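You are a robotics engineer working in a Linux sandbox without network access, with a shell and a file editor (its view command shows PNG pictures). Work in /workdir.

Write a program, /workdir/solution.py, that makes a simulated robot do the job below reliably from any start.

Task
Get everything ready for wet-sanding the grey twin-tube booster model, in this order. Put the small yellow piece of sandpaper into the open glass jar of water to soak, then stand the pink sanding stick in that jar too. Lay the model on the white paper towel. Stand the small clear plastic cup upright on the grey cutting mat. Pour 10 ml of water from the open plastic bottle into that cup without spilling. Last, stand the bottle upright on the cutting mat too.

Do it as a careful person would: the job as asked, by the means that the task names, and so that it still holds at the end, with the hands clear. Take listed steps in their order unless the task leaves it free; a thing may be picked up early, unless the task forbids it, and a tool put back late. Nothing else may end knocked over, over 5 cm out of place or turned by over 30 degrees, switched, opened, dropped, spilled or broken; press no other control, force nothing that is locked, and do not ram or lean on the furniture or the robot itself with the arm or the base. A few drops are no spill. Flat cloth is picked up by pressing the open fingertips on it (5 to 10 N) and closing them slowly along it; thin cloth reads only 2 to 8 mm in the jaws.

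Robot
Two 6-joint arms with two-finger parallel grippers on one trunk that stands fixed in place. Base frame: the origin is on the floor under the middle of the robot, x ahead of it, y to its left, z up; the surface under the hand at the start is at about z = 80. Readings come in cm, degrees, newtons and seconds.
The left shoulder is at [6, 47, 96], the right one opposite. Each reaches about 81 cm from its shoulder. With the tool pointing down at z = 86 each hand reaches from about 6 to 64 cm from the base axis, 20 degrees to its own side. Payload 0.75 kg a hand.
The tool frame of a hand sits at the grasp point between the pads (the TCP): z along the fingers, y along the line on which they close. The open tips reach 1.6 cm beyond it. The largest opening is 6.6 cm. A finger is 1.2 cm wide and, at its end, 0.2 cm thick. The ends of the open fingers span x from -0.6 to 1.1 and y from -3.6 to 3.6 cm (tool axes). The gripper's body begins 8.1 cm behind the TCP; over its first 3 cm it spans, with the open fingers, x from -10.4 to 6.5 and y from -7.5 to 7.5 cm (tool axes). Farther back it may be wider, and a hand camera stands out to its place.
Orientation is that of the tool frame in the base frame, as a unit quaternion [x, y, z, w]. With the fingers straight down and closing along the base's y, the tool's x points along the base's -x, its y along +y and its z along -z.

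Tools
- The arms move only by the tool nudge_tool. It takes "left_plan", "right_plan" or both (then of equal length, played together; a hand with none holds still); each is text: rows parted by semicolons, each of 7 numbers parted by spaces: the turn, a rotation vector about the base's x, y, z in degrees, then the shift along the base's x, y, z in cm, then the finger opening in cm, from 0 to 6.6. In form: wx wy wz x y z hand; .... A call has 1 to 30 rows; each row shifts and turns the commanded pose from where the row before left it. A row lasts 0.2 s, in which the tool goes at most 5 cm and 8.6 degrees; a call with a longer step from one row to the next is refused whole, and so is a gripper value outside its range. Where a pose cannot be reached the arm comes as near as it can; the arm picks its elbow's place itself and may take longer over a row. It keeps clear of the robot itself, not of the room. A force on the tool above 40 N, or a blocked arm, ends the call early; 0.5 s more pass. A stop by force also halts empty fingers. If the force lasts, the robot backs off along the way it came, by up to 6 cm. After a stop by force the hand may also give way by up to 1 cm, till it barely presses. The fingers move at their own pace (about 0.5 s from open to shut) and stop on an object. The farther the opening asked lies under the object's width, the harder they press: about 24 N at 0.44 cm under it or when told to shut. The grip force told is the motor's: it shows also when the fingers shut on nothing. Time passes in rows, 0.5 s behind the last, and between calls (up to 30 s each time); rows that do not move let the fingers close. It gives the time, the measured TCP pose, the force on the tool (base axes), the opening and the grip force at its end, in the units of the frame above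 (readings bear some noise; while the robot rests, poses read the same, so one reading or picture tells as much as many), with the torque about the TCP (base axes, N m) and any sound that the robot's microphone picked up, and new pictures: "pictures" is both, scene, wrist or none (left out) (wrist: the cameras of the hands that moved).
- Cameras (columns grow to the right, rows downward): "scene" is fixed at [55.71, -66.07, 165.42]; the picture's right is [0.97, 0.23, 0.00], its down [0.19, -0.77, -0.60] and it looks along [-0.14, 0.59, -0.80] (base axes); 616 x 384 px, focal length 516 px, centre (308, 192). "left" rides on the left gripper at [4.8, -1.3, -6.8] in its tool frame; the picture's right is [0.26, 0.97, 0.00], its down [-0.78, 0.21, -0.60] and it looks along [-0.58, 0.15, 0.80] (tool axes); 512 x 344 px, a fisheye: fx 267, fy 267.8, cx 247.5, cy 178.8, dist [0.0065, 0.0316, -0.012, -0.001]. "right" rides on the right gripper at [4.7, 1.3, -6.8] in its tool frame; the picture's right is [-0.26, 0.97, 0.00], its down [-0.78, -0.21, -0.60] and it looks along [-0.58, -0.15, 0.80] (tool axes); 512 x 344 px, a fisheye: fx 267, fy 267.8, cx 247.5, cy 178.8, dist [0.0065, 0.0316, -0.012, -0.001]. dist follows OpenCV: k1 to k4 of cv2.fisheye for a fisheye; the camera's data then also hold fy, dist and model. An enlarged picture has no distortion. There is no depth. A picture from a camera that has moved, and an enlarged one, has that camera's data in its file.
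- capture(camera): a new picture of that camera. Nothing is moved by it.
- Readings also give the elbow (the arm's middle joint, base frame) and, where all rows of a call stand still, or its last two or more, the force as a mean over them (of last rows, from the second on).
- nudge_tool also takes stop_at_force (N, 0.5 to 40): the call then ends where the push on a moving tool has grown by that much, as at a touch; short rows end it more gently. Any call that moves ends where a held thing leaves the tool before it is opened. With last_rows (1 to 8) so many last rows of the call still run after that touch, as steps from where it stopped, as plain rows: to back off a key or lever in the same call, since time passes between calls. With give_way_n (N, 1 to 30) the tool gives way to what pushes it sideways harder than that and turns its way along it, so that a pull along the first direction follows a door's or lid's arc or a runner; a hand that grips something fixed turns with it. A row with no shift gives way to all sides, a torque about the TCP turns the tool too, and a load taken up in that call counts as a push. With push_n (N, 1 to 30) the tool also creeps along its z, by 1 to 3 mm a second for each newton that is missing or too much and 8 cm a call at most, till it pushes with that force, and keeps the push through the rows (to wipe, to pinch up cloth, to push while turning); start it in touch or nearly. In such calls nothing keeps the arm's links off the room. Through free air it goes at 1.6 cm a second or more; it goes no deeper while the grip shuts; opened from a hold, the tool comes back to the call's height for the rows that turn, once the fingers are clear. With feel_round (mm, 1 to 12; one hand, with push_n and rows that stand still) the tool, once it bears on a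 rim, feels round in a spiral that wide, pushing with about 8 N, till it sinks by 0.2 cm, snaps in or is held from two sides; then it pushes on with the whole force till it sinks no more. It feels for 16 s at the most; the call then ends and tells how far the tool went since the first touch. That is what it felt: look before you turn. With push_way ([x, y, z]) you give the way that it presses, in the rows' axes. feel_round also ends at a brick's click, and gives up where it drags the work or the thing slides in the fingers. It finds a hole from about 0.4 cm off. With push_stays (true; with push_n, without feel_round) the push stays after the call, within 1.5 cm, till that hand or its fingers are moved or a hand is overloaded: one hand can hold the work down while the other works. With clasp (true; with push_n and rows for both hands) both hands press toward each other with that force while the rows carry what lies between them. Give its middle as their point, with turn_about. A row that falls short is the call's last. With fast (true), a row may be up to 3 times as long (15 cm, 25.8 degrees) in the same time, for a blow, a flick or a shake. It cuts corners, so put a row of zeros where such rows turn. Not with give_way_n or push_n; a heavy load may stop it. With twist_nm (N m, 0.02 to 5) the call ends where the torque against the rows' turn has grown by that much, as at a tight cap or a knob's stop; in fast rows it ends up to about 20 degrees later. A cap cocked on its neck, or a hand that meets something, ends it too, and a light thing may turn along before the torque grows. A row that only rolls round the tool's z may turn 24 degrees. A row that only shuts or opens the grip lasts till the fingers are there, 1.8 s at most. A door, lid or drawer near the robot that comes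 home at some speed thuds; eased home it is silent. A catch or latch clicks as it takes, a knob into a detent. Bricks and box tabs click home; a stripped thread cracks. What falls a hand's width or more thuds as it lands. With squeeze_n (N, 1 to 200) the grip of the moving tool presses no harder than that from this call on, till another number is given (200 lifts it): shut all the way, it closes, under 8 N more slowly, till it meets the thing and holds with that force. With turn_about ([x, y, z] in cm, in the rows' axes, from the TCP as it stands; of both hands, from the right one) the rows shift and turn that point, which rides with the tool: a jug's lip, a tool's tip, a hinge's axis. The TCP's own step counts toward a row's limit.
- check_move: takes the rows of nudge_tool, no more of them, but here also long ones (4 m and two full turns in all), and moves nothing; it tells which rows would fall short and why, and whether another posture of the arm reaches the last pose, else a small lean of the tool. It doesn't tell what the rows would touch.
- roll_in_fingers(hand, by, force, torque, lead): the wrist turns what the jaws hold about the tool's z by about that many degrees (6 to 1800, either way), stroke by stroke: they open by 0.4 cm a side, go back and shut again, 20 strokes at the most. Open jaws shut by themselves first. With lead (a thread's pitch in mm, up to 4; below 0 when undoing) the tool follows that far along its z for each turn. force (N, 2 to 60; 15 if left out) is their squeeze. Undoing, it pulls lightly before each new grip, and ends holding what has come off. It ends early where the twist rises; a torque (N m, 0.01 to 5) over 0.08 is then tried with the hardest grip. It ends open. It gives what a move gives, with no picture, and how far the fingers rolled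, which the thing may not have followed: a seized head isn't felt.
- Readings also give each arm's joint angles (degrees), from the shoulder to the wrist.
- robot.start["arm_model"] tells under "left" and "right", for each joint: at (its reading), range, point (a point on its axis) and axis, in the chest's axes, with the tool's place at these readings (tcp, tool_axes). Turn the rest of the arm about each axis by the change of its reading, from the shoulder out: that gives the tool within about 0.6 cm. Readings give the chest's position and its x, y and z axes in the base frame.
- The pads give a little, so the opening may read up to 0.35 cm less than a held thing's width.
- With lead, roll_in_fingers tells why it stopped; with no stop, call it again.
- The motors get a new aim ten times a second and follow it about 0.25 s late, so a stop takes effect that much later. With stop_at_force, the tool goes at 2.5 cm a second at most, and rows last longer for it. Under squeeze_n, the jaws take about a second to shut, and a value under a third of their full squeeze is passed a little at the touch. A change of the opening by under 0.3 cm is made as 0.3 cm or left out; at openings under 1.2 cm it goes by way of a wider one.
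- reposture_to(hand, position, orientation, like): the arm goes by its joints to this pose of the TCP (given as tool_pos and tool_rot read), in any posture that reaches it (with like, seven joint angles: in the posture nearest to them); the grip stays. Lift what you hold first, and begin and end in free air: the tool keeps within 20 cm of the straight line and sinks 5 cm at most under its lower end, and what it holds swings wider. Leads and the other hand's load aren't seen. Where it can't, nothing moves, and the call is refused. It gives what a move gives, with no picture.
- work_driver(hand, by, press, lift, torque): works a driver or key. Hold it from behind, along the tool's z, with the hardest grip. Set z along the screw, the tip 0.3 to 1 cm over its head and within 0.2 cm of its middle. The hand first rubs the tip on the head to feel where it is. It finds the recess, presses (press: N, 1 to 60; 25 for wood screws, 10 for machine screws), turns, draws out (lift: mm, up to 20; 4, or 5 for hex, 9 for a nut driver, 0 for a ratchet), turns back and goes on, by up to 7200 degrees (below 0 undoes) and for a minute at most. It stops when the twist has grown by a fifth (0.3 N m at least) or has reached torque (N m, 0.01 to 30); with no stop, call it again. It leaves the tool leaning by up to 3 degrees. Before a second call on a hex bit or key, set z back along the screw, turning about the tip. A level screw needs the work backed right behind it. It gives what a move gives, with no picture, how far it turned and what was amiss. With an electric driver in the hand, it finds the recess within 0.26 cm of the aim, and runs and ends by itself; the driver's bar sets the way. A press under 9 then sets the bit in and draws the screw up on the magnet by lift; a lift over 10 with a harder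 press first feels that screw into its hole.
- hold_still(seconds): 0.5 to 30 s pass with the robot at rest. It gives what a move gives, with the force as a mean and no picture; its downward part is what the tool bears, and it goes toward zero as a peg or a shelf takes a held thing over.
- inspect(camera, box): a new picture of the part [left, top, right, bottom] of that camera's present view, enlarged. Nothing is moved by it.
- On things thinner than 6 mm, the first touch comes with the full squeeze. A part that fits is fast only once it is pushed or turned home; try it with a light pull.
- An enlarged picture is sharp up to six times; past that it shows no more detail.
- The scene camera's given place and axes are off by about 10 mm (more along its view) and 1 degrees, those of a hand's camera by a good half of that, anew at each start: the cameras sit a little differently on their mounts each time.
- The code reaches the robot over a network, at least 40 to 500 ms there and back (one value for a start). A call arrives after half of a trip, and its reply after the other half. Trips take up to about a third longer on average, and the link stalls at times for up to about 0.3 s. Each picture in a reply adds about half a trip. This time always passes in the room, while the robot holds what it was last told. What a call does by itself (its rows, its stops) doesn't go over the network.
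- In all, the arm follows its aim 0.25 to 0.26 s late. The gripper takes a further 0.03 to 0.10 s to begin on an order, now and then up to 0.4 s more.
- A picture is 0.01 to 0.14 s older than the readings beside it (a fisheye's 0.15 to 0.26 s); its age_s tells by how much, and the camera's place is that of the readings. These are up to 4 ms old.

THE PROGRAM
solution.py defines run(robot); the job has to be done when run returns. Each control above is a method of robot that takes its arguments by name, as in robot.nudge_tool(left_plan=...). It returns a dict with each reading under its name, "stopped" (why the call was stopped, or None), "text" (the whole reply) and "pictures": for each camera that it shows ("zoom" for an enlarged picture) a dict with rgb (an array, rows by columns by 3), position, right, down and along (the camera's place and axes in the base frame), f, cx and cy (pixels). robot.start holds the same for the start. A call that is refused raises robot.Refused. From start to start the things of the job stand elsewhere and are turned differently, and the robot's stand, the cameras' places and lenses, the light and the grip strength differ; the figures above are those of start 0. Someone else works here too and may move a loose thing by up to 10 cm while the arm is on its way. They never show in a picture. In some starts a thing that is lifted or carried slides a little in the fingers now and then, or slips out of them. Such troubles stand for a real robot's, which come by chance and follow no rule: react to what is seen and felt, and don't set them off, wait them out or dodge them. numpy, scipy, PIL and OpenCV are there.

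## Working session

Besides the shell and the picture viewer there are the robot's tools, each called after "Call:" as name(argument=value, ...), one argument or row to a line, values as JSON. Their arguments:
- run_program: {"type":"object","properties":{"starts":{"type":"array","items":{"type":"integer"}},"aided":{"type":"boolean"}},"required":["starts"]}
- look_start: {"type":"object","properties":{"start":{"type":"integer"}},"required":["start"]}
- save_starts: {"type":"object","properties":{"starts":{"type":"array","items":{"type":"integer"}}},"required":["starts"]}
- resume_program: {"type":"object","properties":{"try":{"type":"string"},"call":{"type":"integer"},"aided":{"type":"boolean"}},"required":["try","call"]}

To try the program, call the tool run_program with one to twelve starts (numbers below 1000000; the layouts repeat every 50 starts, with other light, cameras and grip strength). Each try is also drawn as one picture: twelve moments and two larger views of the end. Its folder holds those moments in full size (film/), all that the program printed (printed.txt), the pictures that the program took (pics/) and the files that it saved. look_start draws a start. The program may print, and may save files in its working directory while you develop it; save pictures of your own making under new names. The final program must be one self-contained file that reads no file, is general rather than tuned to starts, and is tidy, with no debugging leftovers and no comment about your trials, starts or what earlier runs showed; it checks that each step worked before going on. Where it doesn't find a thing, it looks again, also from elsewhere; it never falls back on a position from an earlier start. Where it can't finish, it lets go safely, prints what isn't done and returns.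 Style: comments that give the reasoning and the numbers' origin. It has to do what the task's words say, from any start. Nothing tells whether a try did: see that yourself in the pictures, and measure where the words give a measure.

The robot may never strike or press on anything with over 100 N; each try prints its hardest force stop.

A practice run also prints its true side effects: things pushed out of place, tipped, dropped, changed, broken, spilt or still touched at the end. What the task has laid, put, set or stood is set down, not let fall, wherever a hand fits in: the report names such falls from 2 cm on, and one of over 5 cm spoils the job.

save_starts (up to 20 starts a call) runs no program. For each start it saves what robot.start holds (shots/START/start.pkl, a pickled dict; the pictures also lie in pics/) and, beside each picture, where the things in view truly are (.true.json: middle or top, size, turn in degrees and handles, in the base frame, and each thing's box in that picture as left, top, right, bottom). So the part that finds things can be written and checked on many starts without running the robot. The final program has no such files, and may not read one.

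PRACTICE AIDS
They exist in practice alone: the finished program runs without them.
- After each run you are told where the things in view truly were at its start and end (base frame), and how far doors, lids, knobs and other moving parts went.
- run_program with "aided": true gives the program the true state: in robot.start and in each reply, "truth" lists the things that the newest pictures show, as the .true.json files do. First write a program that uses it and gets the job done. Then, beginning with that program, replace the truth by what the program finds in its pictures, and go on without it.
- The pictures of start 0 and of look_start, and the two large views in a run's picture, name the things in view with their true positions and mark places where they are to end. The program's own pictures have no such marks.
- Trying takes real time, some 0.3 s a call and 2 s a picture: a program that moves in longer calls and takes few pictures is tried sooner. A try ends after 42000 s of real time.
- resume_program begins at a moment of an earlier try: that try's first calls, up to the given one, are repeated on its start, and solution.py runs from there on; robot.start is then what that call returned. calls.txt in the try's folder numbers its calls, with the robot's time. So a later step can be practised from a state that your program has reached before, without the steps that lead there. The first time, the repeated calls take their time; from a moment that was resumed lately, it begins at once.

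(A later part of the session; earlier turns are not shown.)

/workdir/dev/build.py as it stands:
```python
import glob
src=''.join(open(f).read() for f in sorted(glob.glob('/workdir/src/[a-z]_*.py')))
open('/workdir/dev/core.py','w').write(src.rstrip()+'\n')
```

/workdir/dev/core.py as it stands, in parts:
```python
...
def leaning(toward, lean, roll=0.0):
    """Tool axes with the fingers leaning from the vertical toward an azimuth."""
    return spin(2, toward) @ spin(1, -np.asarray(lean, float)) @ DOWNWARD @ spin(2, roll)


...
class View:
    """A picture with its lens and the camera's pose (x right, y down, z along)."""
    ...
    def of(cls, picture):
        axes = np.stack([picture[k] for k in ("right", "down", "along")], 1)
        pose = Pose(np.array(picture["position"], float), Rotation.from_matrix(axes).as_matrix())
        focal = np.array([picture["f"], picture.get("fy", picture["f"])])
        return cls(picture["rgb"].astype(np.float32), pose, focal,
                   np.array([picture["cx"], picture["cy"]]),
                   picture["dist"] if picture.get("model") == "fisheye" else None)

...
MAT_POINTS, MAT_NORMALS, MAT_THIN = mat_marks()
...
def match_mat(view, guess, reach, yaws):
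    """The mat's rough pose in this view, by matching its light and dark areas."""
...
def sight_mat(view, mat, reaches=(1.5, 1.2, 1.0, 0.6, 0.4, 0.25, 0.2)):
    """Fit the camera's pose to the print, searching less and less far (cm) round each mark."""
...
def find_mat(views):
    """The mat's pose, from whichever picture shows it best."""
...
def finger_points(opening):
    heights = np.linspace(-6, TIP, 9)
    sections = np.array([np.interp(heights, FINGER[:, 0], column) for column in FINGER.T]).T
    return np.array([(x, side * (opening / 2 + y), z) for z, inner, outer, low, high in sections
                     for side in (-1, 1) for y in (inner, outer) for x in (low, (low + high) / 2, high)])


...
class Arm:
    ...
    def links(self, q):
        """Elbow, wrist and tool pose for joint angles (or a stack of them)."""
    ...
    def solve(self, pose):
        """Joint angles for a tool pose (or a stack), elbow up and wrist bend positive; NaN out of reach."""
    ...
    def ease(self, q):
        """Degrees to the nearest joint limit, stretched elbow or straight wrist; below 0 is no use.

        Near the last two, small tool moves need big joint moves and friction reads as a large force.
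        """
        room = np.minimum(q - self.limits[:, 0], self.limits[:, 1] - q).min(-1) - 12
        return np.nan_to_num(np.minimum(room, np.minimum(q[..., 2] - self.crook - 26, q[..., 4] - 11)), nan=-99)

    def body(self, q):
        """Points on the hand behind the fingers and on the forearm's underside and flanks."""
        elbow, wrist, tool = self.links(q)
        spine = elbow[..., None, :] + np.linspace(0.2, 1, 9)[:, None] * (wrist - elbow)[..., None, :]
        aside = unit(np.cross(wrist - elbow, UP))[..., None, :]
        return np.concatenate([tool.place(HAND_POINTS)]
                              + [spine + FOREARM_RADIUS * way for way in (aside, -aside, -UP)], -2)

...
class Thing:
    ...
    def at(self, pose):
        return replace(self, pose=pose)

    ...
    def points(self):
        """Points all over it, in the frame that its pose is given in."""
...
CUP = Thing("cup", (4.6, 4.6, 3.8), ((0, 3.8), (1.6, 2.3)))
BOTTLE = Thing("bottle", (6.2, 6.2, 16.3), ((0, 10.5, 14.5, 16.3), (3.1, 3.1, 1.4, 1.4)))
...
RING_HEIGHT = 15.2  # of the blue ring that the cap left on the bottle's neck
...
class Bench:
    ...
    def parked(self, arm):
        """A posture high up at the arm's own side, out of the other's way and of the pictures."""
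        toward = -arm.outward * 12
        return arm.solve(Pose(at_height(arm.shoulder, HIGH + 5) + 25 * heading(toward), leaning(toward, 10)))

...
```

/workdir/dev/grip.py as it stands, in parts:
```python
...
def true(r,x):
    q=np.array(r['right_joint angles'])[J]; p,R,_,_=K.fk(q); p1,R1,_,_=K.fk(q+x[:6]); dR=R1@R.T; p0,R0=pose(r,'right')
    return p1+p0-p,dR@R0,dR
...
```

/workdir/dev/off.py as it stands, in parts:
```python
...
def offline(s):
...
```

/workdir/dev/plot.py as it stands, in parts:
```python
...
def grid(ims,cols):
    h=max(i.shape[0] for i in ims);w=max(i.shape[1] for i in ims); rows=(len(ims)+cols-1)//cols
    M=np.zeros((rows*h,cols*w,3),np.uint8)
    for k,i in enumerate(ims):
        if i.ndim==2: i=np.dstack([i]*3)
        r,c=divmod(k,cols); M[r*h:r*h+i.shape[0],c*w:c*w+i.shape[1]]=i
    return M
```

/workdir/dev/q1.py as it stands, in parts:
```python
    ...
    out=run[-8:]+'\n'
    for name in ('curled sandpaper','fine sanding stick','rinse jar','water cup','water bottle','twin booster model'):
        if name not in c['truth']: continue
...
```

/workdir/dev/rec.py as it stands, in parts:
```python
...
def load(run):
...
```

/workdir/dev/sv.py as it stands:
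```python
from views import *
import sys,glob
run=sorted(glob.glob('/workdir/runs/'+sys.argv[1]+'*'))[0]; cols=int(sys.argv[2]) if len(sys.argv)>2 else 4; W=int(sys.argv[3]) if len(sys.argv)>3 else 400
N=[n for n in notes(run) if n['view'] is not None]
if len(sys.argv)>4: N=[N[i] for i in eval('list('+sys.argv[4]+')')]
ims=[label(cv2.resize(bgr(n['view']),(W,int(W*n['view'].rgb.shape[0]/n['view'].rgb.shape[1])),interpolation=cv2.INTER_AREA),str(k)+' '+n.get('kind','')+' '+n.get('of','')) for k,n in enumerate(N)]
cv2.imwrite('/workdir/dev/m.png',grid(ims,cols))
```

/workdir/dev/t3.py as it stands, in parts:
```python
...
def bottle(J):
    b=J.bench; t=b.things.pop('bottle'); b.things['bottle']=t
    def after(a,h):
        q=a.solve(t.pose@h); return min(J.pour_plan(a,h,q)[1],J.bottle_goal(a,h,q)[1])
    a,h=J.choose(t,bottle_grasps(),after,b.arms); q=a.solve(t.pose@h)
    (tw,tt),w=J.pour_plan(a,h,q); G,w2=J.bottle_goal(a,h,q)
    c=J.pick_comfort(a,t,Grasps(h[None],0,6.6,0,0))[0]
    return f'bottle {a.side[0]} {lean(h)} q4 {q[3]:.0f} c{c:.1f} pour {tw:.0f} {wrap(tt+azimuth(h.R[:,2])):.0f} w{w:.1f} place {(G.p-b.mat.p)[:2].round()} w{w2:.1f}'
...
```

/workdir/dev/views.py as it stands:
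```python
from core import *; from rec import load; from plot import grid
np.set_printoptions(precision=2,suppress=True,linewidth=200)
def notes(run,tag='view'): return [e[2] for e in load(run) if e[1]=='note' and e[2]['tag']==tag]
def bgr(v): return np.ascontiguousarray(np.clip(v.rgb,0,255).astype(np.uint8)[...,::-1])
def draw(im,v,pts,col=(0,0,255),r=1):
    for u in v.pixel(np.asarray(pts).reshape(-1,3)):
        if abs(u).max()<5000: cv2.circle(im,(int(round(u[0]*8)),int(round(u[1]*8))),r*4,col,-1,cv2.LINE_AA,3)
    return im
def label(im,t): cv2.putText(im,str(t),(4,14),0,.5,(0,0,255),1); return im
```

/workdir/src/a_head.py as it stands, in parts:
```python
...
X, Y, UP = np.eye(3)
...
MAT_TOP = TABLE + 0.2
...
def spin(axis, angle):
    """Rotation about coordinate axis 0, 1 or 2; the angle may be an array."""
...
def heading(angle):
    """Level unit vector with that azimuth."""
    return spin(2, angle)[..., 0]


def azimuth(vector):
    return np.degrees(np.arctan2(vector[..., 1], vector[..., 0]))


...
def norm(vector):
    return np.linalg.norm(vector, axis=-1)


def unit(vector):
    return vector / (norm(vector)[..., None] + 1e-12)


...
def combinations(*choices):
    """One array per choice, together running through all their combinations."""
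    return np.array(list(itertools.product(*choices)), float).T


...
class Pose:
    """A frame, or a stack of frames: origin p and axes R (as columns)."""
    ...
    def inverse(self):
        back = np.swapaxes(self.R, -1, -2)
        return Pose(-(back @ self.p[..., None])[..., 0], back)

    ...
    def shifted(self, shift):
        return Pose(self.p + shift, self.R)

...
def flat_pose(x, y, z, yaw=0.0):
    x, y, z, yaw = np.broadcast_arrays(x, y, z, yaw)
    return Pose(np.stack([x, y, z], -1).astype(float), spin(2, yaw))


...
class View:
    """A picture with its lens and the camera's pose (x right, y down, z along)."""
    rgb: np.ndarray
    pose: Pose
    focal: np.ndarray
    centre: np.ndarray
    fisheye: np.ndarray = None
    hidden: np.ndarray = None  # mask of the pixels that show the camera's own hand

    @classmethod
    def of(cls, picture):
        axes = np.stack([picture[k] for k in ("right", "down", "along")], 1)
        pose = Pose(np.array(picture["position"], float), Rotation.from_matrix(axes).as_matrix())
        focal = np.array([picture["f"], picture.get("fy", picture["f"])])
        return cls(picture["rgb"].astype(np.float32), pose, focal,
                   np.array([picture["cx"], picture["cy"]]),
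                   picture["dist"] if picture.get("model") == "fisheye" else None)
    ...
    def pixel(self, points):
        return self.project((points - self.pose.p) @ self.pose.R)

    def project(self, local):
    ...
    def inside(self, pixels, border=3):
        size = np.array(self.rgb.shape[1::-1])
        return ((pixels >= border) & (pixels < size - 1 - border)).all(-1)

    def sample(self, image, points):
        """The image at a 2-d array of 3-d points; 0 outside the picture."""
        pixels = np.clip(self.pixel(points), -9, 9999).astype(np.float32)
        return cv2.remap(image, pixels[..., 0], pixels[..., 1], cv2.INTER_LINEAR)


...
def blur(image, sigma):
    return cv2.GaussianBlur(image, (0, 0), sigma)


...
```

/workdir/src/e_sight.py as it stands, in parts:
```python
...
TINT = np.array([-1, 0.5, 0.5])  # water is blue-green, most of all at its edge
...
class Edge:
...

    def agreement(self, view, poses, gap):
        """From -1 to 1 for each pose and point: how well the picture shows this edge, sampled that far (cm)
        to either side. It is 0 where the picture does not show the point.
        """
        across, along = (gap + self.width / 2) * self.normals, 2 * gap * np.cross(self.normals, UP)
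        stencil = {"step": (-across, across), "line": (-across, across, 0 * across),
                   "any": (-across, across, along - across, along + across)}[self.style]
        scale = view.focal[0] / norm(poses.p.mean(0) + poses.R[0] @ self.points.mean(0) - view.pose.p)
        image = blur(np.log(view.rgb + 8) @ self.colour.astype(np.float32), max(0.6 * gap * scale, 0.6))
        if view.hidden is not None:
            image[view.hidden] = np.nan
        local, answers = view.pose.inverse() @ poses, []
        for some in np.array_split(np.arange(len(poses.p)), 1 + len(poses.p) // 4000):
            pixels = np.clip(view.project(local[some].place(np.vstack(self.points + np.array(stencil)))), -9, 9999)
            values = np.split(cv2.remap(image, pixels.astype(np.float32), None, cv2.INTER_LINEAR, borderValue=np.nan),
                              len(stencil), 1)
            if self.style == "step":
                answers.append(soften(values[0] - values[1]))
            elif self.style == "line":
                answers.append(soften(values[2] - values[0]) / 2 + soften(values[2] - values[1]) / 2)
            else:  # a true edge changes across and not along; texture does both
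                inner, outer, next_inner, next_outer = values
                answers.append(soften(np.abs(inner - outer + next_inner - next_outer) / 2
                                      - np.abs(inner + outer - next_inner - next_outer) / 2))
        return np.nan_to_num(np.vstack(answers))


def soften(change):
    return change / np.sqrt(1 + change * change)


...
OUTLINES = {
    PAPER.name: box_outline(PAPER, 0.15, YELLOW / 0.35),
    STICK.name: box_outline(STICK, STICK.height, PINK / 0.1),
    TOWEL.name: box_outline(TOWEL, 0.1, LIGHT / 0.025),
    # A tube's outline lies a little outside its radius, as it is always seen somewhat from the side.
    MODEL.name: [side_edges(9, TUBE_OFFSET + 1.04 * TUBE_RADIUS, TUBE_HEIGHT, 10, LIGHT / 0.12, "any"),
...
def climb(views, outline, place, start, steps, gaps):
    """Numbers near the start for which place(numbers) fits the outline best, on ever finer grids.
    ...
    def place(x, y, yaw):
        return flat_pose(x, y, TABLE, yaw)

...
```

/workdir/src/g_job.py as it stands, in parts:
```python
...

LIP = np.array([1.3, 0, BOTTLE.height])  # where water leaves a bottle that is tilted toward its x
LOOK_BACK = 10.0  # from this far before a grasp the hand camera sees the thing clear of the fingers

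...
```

```bash
cd /workdir && python3 dev/sv.py 014 6 330 && cp dev/m.png dev/m1.png && python3 dev/sv.py 013 6 330 && python3 -c "
import cv2,numpy as np
a=cv2.imread('dev/m1.png');b=cv2.imread('dev/m.png');cv2.imwrite('dev/m.png',np.vstack([b,a]))"; cat runs/013_start3/solution.py
```

```text
import sys; sys.path.insert(0,'/workdir/dev')
from aid import *
def run(robot):
    robot=Spy(robot); b,G=resumed(robot,'009_start3'); J=Job(b)
    a=b.right; paper=b.things['sandpaper']; jar=b.things['jar']
    snap=lambda p,r: robot.note('view',view=b.scene_view(np.array(p),r))
    gr=paper_grasps()
    a,h=J.choose(paper,gr,lambda a,h:J.paper_goal(a,h)[1],[a]); g=paper.pose@h; print(h.R[:,2])
    a.opening=gr.opening
    b.travel(a,g.backed(10))
    a.line(g.shifted(UP*1.2)); a.settle(g.shifted(UP*1.2))
    a.line(g,pace=.3,free=False); print('down',a.pose.p-g.p,robot.last['right_force'])
    snap(paper.pose.p,5)
    for w in (2.6,2.3,2,1.6,1.2,0):
        try: a.grip(w,2,push_n=5,push_way=[0,0,-1])
        except Trouble as e: print(e)
        print(a.width,a.pose.p-g.p,robot.last['right_force'],robot.last['right_finger_force'])
        if w in (0,): snap(paper.pose.p,5)
    a.line(g.shifted(UP*5),.5,free=False); a.reposture(a.q); print(a.width); snap(a.pose.p,5); show(robot,'curled sandpaper')
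    robot.note('view',view=b.hand_view(a))
    del b.things['sandpaper']
    a.held=FOLDED_PAPER.at(h.inverse())
    g,w=J.paper_goal(a,h); pts=g.place(a.held.points); low=pts[pts[:,2].argmin()]
    print('lowest',low-jar.pose.p)
    over=g.shifted(UP*(88.6-low[2])-at_height(low-jar.pose.p,0)*.5)
    b.travel(a,over,lowest=90); a.settle(over); snap(jar.middle+UP*4,7);robot.note('view',view=b.hand_view(a))
    a.line(g,.3,free=False); print(a.pose.p-g.p); snap(jar.middle+UP*2,6); show(robot,'curled sandpaper')
    a.grip(1.2,4); snap(jar.middle+UP*2,6); show(robot,'curled sandpaper')
    a.opening=2.2; a.line(g.backed(1),.15,free=False); snap(jar.middle+UP*2,6); show(robot,'curled sandpaper')
    a.line(g.backed(8),.4); snap(jar.middle+UP*2,6); show(robot,'curled sandpaper','rinse jar'); a.held=None; a.grip(6.6); w=b.hand_view(a); robot.note('view',view=b.hand_view(a,w,jar.middle,5))
    b.park(a)
```

View /workdir/dev/m.png

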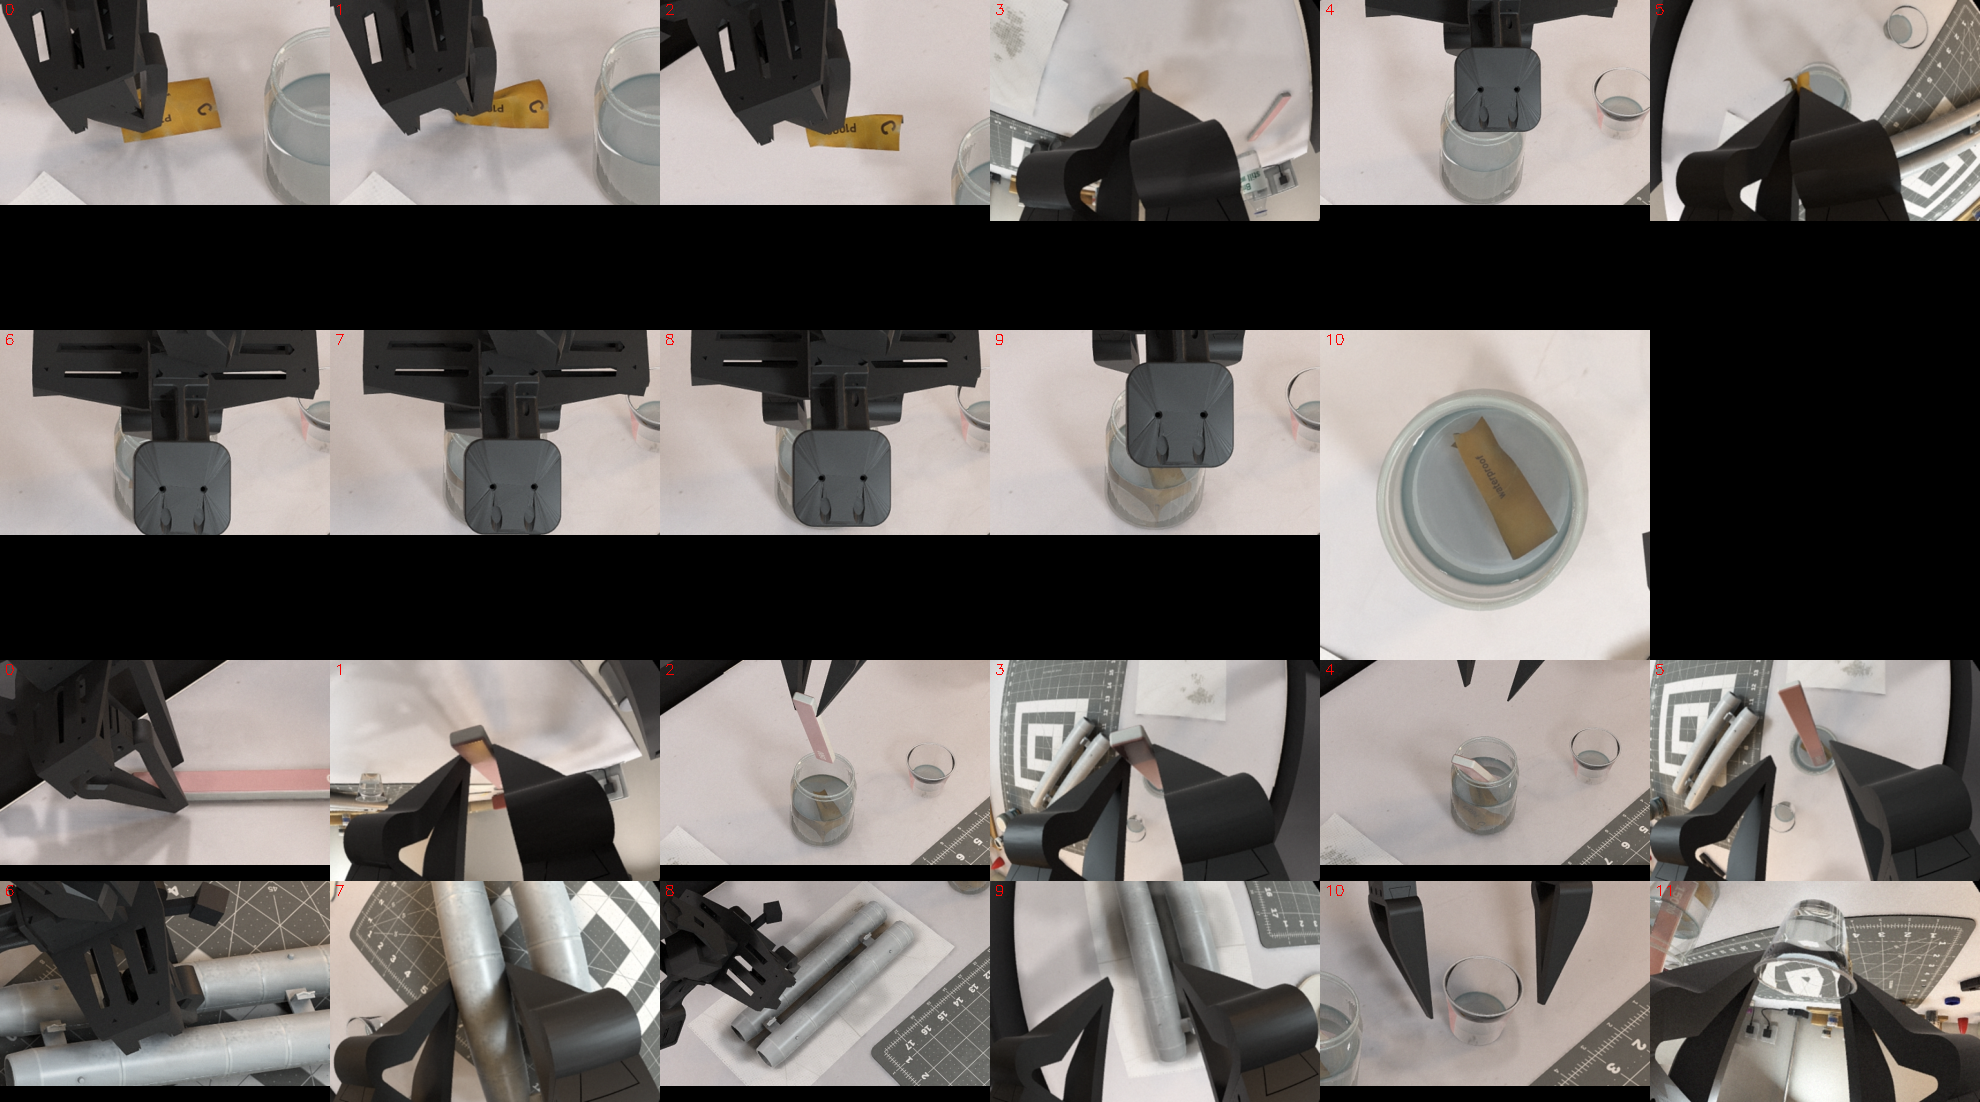

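```bash
cd /workdir && python3 - <<'E'
p='src/a_head.py'; s=open(p).read()
s=s.replace("    hidden: np.ndarray = None  # mask of the pixels that show the camera's own hand\n","")
open(p,'w').write(s)
p='src/e_sight.py'; s=open(p).read()
a=s.index('    def agreement'); b=s.index('def soften')
s=s[:a]+'''    def agreement(self, view, poses, gap):
        """From -1 to 1 for each pose and point: how well the picture shows this edge, sampled that far (cm)
        to either side. It is 0 where the picture does not show the point.
        """
        local = view.pose.inverse() @ poses
        across, along = self.normals, np.cross(self.normals, UP)
        if self.style == "line":  # a thin ring looks as wide from the side as from above
            across = unit(np.cross(along, local[len(poses.p) // 2].inverse().p - self.points))
        across, along = (gap + self.width / 2) * across, 2 * gap * along
        stencil = {"step": (-across, across), "line": (-across, across, 0 * across),
                   "any": (-across, across, along - across, along + across)}[self.style]
        scale = view.focal[0] / np.median(norm(local.place(self.points[:1])))
        image = blur(np.log(view.rgb + 8) @ self.colour.astype(np.float32), max(0.6 * gap * scale, 0.6))
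        answers = []
        for some in np.array_split(np.arange(len(poses.p)), 1 + len(poses.p) // 4000):
            pixels = np.clip(view.project(local[some].place(np.vstack(self.points + np.array(stencil)))), -9, 9999)
            values = np.split(cv2.remap(image, pixels.astype(np.float32), None, cv2.INTER_LINEAR, borderValue=np.nan),
                              len(stencil), 1)
            if self.style == "step":
                answers.append(soften(values[0] - values[1]))
            elif self.style == "line":
                answers.append(soften(values[2] - values[0]) / 2 + soften(values[2] - values[1]) / 2)
            else:  # a true edge changes across and not along; texture does both
                inner, outer, next_inner, next_outer = values
                answers.append(soften(np.abs(inner - outer + next_inner - next_outer) / 2
                                      - np.abs(inner + outer - next_inner - next_outer) / 2))
        return np.nan_to_num(np.vstack(answers))


'''+s[b:]
s+='''

# ---------------------------------------------------------------- water levels

CUP_INSIDE = ((0, 3.8), (1.44, 2.15))                         # heights and inner radii
BOTTLE_INSIDE = ((0, 10.5, 14.5, 16.3), (3.0, 3.0, 1.27, 1.27))
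LABEL_TOP = 9.8
LIP = np.array([1.3, 0, BOTTLE.height])  # where water leaves a bottle that is tilted toward its x


def tint_steps(view, inside, outside, sigma):
    """From -1 to 1: how much more like water the picture is at the first points than at the second."""
    scale = view.focal[0] / norm(inside.mean((0, 1)) - view.pose.p)
    tint = blur(np.log(view.rgb + 8) @ (TINT / 0.03).astype(np.float32), sigma * scale)
    shown = view.inside(view.pixel(inside)) & view.inside(view.pixel(outside))
    return soften(view.sample(tint, inside) - view.sample(tint, outside)) * shown


def cup_content(view, cup):
    """Millilitres in the cup, from the far half of the water's edge, and how clearly that shows."""
    levels = np.arange(0.6, 3.5, 0.02)
    radii = np.interp(levels, *CUP_INSIDE)
    outward = heading(azimuth(cup.pose.p - view.pose.p) + np.arange(-70, 71, 4))
    edge = cup.pose.p + radii[:, None, None] * outward + levels[:, None, None] * UP
    score = tint_steps(view, edge - 0.09 * outward, edge + 0.09 * outward, 0.05).mean(1)
    level, clearness = levels[score.argmax()], score.max()
    bottom, top = np.interp([0, level], *CUP_INSIDE)
    return np.pi * level * (bottom ** 2 + bottom * top + top ** 2) / 3, clearness


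def bottle_interior():
    cells = combinations(*[np.arange(-2.9, 3, 0.2)] * 2, np.arange(0.3, BOTTLE.height, 0.2)).T
    return cells[norm(cells[:, :2]) < np.interp(cells[:, 2], *BOTTLE_INSIDE)]


BOTTLE_CELLS = bottle_interior()
BRIM_TILTS = np.arange(30, 101)
BRIM_CELLS = np.array([((BOTTLE_CELLS - LIP) @ spin(1, tilt)[2] < 0).sum() for tilt in BRIM_TILTS])


def tilt_to_brim(view, bottle):
    """Degrees that a tilted bottle lacks before its water reaches the lip, from the waterline in its
    shoulder, and how clearly that line shows.
    """
    tilt, toward = np.degrees(np.arccos(bottle.R[2, 2])), azimuth(bottle.R[:, 2])
    pose = Pose(bottle.p, spin(2, toward) @ spin(1, tilt))
    up, depths = spin(1, tilt)[2], np.arange(0, 7, 0.04)
    # For each depth of the surface under the lip: the wetted height at each angle round the wall.
    along = np.arange(LABEL_TOP + 0.3, RING_HEIGHT - 0.3, 0.02)
    around = heading(np.arange(-72, 73, 6))
    wall = around[:, None] * np.interp(along, *BOTTLE_INSIDE)[:, None] + along[:, None] * UP
    index = np.array([np.searchsorted((line - LIP) @ up, -depths) for line in wall]).T
    crossed = (index > 0) & (index < len(along))
    edge = pose.place(wall[np.arange(len(around)), np.minimum(index, len(along) - 1)])
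    outward = unit(np.cross(np.gradient(edge, axis=1), UP))
    outward *= np.sign(outward[:, len(around) // 2] @ pose.R[:, 2])[:, None, None]
    score = (tint_steps(view, edge - 0.2 * outward, edge + 0.2 * outward, 0.1) * crossed).sum(1) / (crossed.sum(1) + 5)
    cells = ((BOTTLE_CELLS - LIP) @ up < -depths[score.argmax()]).sum()
    return np.interp(-cells, -BRIM_CELLS, BRIM_TILTS) - tilt, score.max()
'''
open(p,'w').write(s)
p='src/g_job.py'; s=open(p).read()
s=s.replace("LIP = np.array([1.3, 0, BOTTLE.height])  # where water leaves a bottle that is tilted toward its x\n","")
open(p,'w').write(s)
E
python3 dev/build.py; cd dev; cat > q3.py <<'E'
from views import *; from aid import *
import time
C=pickle.load(open('/workdir/runs/018_start3/cal.pkl','rb')); h=C['h']; cup=C['things']['cup']
N=[n for r in ('018','019') for n in notes('/workdir/runs/%s_start3'%r) if n.get('kind')=='cup']
best,s=climb([N[0]['view']],OUTLINES['cup'],lambda x,y:flat_pose(x,y,MAT_TOP),cup.pose.p[:2],(1,1),(.4,.2,.1,.05)); print(best-cup.pose.p[:2],s)
cup=CUP.at(flat_pose(*best,MAT_TOP)); ims=[]
for n in N:
    v=n['view']; t0=time.process_time(); ml,c=cup_content(v,cup); t1=time.process_time(); B=n['tool']@h.inverse()
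    x,s=climb([v],OUTLINES['bottle'],lambda x,y:Pose(B.p+np.c_[x,y,0*x-.3],np.tile(B.R,(len(x),1,1))),(0,0),(1,1),(.5,.25,.12)); B=B.shifted(np.r_[x,-.3]); t2=time.process_time()
    lack,cl=tilt_to_brim(v,B) if n['of']!='empty' else (0,0); tl=np.degrees(np.arccos(B.R[2,2]))
    print('%-6s t=%.1f ml %.1f (%.2f) ring %s %.2f lack %.1f onset %.1f (%.2f)  cpu %.2f %.2f %.2f'%(n['of'],n['time'],ml,c,x,s[0],lack,lack+tl,cl,t1-t0,t2-t1,time.process_time()-t2))
E
python3 q3.py
```

```text
[-0.09 -0.15] [0.54]
empty  t=321.5 ml 10.2 (0.97) ring [-3.13 -3.13] 0.00 lack 0.0 onset 0.0 (0.00)  cpu 0.01 0.07 0.00
75.9   t=361.1 ml 10.0 (0.97) ring [-0.68  0.9 ] 0.29 lack 0.4 onset 76.4 (0.25)  cpu 0.01 0.04 0.01
76.7   t=363.2 ml 10.0 (0.97) ring [-0.68  0.83] 0.32 lack 0.3 onset 77.0 (0.26)  cpu 0.01 0.05 0.01
78.2   t=365.6 ml 10.0 (0.97) ring [-0.67  0.83] 0.31 lack -0.0 onset 78.2 (0.27)  cpu 0.01 0.05 0.01
79.1   t=367.3 ml 10.2 (0.97) ring [-0.67  0.9 ] 0.29 lack -0.0 onset 79.1 (0.26)  cpu 0.00 0.05 0.01
80.0   t=369.4 ml 10.3 (0.97) ring [-0.75  0.9 ] 0.30 lack 0.7 onset 80.7 (0.19)  cpu 0.01 0.05 0.01
80.9   t=371.3 ml 10.3 (0.97) ring [-0.67  0.83] 0.33 lack 0.0 onset 80.9 (0.24)  cpu 0.01 0.06 0.01
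81.9   t=373.1 ml 10.0 (0.97) ring [-0.68  0.83] 0.33 lack 6.7 onset 88.6 (0.22)  cpu 0.01 0.05 0.01
83.0   t=375.3 ml 10.0 (0.97) ring [-0.61  0.76] 0.34 lack 5.8 onset 88.8 (0.28)  cpu 0.01 0.05 0.01
84.1   t=377.2 ml 10.2 (0.97) ring [-0.61  0.83] 0.31 lack 5.4 onset 89.5 (0.29)  cpu 0.01 0.06 0.01
85.0   t=378.9 ml 10.2 (0.97) ring [-0.61  0.83] 0.31 lack 3.7 onset 88.7 (0.29)  cpu 0.01 0.06 0.01
end    t=381.8 ml 10.2 (0.97) ring [ 0.28 -1.41] 0.14 lack 2.2 onset 76.1 (0.06)  cpu 0.01 0.06 0.01
85.8   t=396.6 ml 10.3 (0.96) ring [-0.61  0.9 ] 0.43 lack 2.8 onset 88.6 (0.67)  cpu 0.00 0.05 0.01
85.8+  t=396.6 ml 10.3 (0.96) ring [-0.53  1.05] 0.44 lack 3.0 onset 88.8 (0.66)  cpu 0.00 0.04 0.01
86.8   t=400.1 ml 10.2 (0.96) ring [-0.61  0.9 ] 0.46 lack 2.1 onset 89.0 (0.65)  cpu 0.01 0.04 0.01
86.8+  t=400.1 ml 10.3 (0.96) ring [-0.6   0.89] 0.45 lack 2.6 onset 89.5 (0.64)  cpu 0.00 0.04 0.01
88.1   t=403.6 ml 10.3 (0.96) ring [-0.74  1.04] 0.49 lack 1.1 onset 89.2 (0.50)  cpu 0.01 0.04 0.01
88.1+  t=403.6 ml 10.3 (0.96) ring [-0.67  1.04] 0.48 lack 1.1 onset 89.2 (0.46)  cpu 0.00 0.04 0.01
89.0   t=407.1 ml 10.3 (0.96) ring [-0.67  0.97] 0.55 lack 0.1 onset 89.1 (0.35)  cpu 0.01 0.04 0.01
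89.0+  t=407.1 ml 9.6 (0.90) ring [-0.67  1.04] 0.58 lack 0.1 onset 89.1 (0.47)  cpu 0.00 0.04 0.01
89.9   t=410.6 ml 11.6 (0.58) ring [-0.74  1.04] 0.62 lack 0.1 onset 90.0 (0.28)  cpu 0.00 0.04 0.01
89.9+  t=410.6 ml 16.1 (0.74) ring [-0.74  1.19] 0.65 lack 1.9 onset 91.8 (0.29)  cpu 0.01 0.04 0.01
90.9   t=414.2 ml 18.4 (0.56) ring [-0.67  1.04] 0.74 lack 0.9 onset 91.8 (0.22)  cpu 0.01 0.04 0.01
90.9+  t=414.2 ml 24.5 (0.46) ring [-0.52  0.82] 0.68 lack 0.0 onset 90.9 (0.36)  cpu 0.00 0.03 0.01
92.0   t=418.0 ml 28.1 (0.56) ring [-0.52  0.82] 0.78 lack -0.0 onset 92.0 (0.22)  cpu 0.01 0.03 0.01
92.0+  t=418.0 ml 34.4 (0.44) ring [-0.67  1.12] 0.82 lack -0.0 onset 92.0 (0.22)  cpu 0.01 0.03 0.01
93.2   t=421.5 ml 29.2 (0.19) ring [-0.6   1.05] 0.88 lack 6.8 onset 100.0 (0.08)  cpu 0.01 0.04 0.01
93.2+  t=421.5 ml 30.2 (0.44) ring [-0.52  0.97] 0.88 lack 6.8 onset 100.0 (0.10)  cpu 0.00 0.05 0.01
end    t=426.9 ml 34.4 (0.48) ring [-0.75  0.83] 0.45 lack 0.3 onset 74.3 (0.41)  cpu 0.01 0.04 0.01
```

```bash
cd /workdir/dev && cat > q4.py <<'E'
from off import *
cams=[np.array(json.load(open(f'/workdir/shots/{s}/pics/000_scene.json'))['position']) for s in range(35)]
print(np.array(cams).round(0).astype(int).tolist())
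b=offline(3); a=b.right
pts=combinations(range(24,60,6),range(-40,26,8),(80,90)).T
def block(q):
    e,w,T=a.links(q); sp=np.vstack([a.body(q),T.place(finger_points(6.6)),a.shoulder+np.linspace(0,1,10)[:,None]*(e-a.shoulder)]); tree=cKDTree(sp); out=[]
    for c in cams:
        L=pts[:,None]+np.linspace(0,1,50)[None,:,None]*(c-pts)[:,None]
        out.append((tree.query(L)[0].min(1)<2.5).mean())
    return np.array(out)
def rep(name,q): o=block(q); print(name,'ease %.0f'%a.ease(q),q.round(0),'blocked mean %.3f max %.2f n>5%%: %d'%(o.mean(),o.max(),(o>.05).sum()))
rep('old',b.parked(a))
for x,y,z in [(20,-45,122),(20,-45,114),(16,-40,114),(14,-36,116),(12,-32,118),(8,-30,116),(14,-30,112),(22,-55,112)]:
    p=np.array([x,y,z],float); to=azimuth(np.array([38,0,0])-p); lean=np.degrees(np.arctan2(norm((np.array([38,0,0])-p)[:2]),z-74))-14
    q=a.solve(Pose(p,leaning(to,lean)))
    if np.isfinite(q).all(): rep(str((x,y,z,int(to),int(lean))),q)
E
python3 q4.py
```

```text
[[56, -66, 165], [67, -84, 147], [85, -56, 162], [82, -59, 158], [85, -112, 158], [80, -92, 181], [81, -78, 148], [74, -89, 143], [44, -87, 142], [73, -76, 145], [68, 49, 166], [58, -124, 164], [80, -101, 170], [84, -77, 149], [78, -71, 152], [54, -87, 146], [69, -83, 140], [36, -83, 138], [79, 42, 161], [47, -86, 149], [61, -61, 167], [86, -73, 142], [72, 30, 170], [86, -75, 146], [70, -55, 168], [30, -79, 141], [70, -119, 161], [68, 56, 157], [74, 40, 162], [38, -80, 153], [65, -78, 146], [67, -84, 146], [65, -69, 159], [73, -77, 142], [64, -93, 142]]
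old ease 26 [ 12. -27. 109.   0.  88.  -0.] blocked mean 0.054 max 0.55 n>5%: 7
(20, -45, 122, 68, 31) ease -10 [-37. -36.  96.  37. 124. -85.] blocked mean 0.000 max 0.00 n>5%: 0
(20, -45, 114, 68, 36) ease -1 [-43. -42. 117.  38. 115. -98.] blocked mean 0.002 max 0.06 n>5%: 1
(16, -40, 114, 61, 34) ease 1 [-34. -56. 121.  38. 113. -78.] blocked mean 0.000 max 0.00 n>5%: 0
(14, -36, 116, 56, 31) ease 23 [ 46. -58. 116.   5.  91.  -9.] blocked mean 0.000 max 0.00 n>5%: 0
(12, -32, 118, 50, 29) ease 17 [ 91. -48. 108. -18.  97.  34.] blocked mean 0.000 max 0.00 n>5%: 0
(8, -30, 116, 45, 31) ease 13 [119. -44. 112. -31. 101.  65.] blocked mean 0.000 max 0.00 n>5%: 0
(14, -30, 112, 51, 31) ease 33 [ 80. -51. 122. -15.  81.  28.] blocked mean 0.000 max 0.00 n>5%: 0
(22, -55, 112, 73, 42) ease -5 [ -60.  -22.  111.   34.  119. -124.] blocked mean 0.003 max 0.10 n>5%: 1
```

```bash
cd /workdir/dev && python3 -c "
import cv2,numpy as np
ims=[cv2.imread(f'/workdir/shots/{s}/pics/000_scene.png') for s in (11,4,27,21)]
cv2.imwrite('m.png',np.vstack([np.hstack(ims[:2]),np.hstack(ims[2:])]))"
```

```text
(no output)
```

View /workdir/dev/m.png

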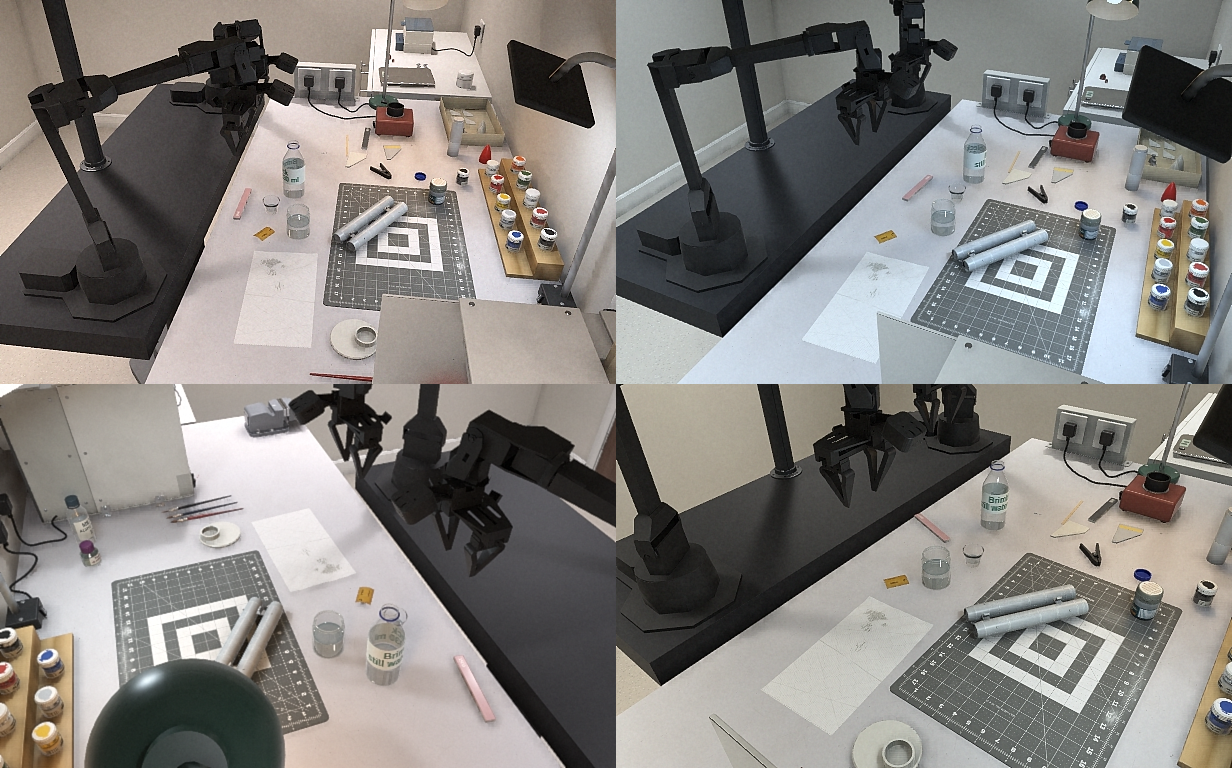

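```bash
cd /workdir/dev && cat > q5.py <<'E'
from views import *
import pickle
ims=[]
for s in (11,4,21,26,12,5):
    st=pickle.load(open(f'/workdir/shots/{s}/start.pkl','rb')); v=View.of(st['pictures']['scene'])
    r=sight_mat(v,match_mat(v,flat_pose(67,-15,MAT_TOP),12,(-3,0,3)))
    import json
    T={t['name']:t for t in json.load(open(f'/workdir/shots/{s}/pics/000_scene.true.json'))['things'] if 'centre' in t}
    c=np.array(T['twin booster model']['centre'])+[6.9,-4.6,0]; v=replace(v,pose=flat_pose(c[0],c[1],MAT_TOP)@r.view.pose)
    u=v.pixel(np.array([20,-50,82.])); k=3.2; M=np.array([[k,0,320-k*u[0]],[0,k,240-k*u[1]]])
    w=replace(v,rgb=cv2.warpAffine(255*(v.rgb/255)**.55,M,(640,480),flags=cv2.INTER_CUBIC),focal=v.focal*k,centre=v.centre*k+M[:,2]); im=bgr(w)
    for x,z,col in ((20,83.3,(0,0,255)),(22,80,(0,200,0))):
        draw(im,w,np.array([[x,y,z] for y in range(-66,-20,2)]),col,4)
    draw(im,w,np.array([[x,-62,83.3] for x in range(0,20,2)]),(255,0,0),4)
    ims.append(label(im,'%d %s'%(s,c[:2])))
cv2.imwrite('m.png',grid(ims,3))
E
python3 q5.py
```

```text
(no output)
```

View /workdir/dev/m.png

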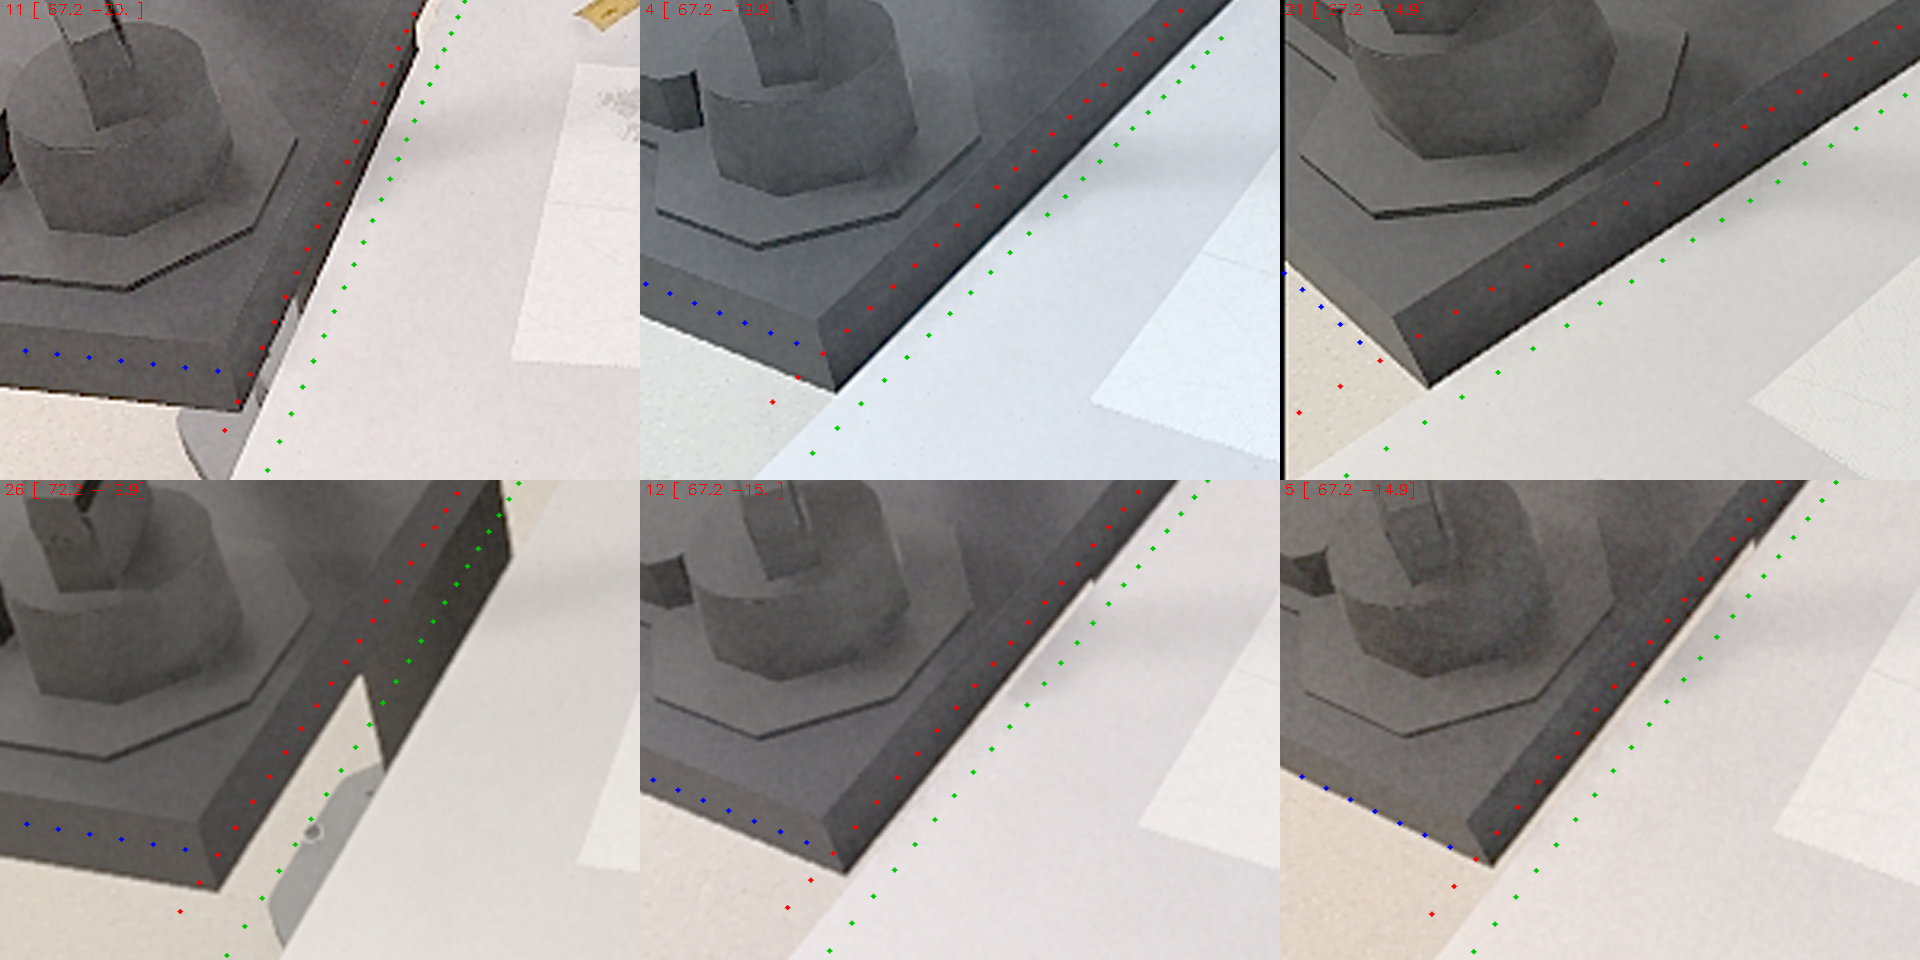

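```bash
cd /workdir/dev && cat > q6.py <<'E'
from views import *
ims=[]
for s in (22,10,15,34):
    L=load(f'/workdir/runs/008_start{s}'); st=L[0][3]
    mat=find_mat([View.of(p) for p in st['pictures'].values()]); print(s,mat.p,azimuth(mat.R[:,0]))
    k=0
    for e in L[1:]:
        if e[1]=='nudge_tool' and e[2].get('pictures')=='wrist' and k<12:
            k+=1; v=View.of(list(e[3]['pictures'].values())[0]); m=match_mat(v,mat,9,range(-9,10,3)); g=sight_mat(v,m)
            m2=match_mat(v,mat,16,range(-15,16,3)); g2=sight_mat(v,m2)
            if not g.good or g.share<.8:
                print('  ',k,(m.p-mat.p),round(azimuth(m.R[:,0])-azimuth(mat.R[:,0])),len(g.points),round(g.share,2),'| wide',(m2.p-mat.p),round(azimuth(m2.R[:,0])-azimuth(mat.R[:,0])),len(g2.points),round(g2.share,2))
                ims.append(label(draw(bgr(v),v,m.place(MAT_POINTS[~MAT_THIN]),r=2),f'{s} {k}'))
cv2.imwrite('m.png',grid(ims[:12],4))
E
python3 q6.py
```

```text
22 [ 72.5 -20.   80.2] 0.0
   1 [-1.31  3.57  0.  ] -3 131 0.62 | wide [-1.31  3.57  0.  ] -3 131 0.62
   3 [ 2.42 -1.63  0.  ] -3 204 0.65 | wide [ 2.42 -1.63  0.  ] -3 204 0.65
   4 [ 6.1  -5.39  0.  ] 6 93 0.43 | wide [ 5.69 -7.74  0.  ] -15 62 0.32
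   6 [-2.58  8.15  0.  ] -3 122 0.39 | wide [-2.58  8.15  0.  ] -3 122 0.39
10 [ 68.5 -17.5  80.2] 0.0
   4 [ 6.86 -2.86  0.  ] -3 127 0.49 | wide [ 6.86 -2.86  0.  ] -3 127 0.49
   6 [-4.  9.  0.] 0 158 0.47 | wide [-4.  9.  0.] 0 158 0.47
15 [ 65.  -13.   80.2] 0.0
   2 [ 5.95 -3.98  0.  ] -9 204 0.49 | wide [ 5.95 -3.98  0.  ] -9 204 0.49
   3 [ 6.94 -4.14  0.  ] -9 151 0.41 | wide [ 6.94 -4.14  0.  ] -9 151 0.41
34 [ 73.  -22.   80.2] 0.0
   4 [-3.4   3.66  0.  ] 6 225 0.75 | wide [-3.4   3.66  0.  ] 6 225 0.75
   6 [ 1.1  -1.94  0.  ] 3 237 0.67 | wide [ 1.1  -1.94  0.  ] 3 237 0.67
```

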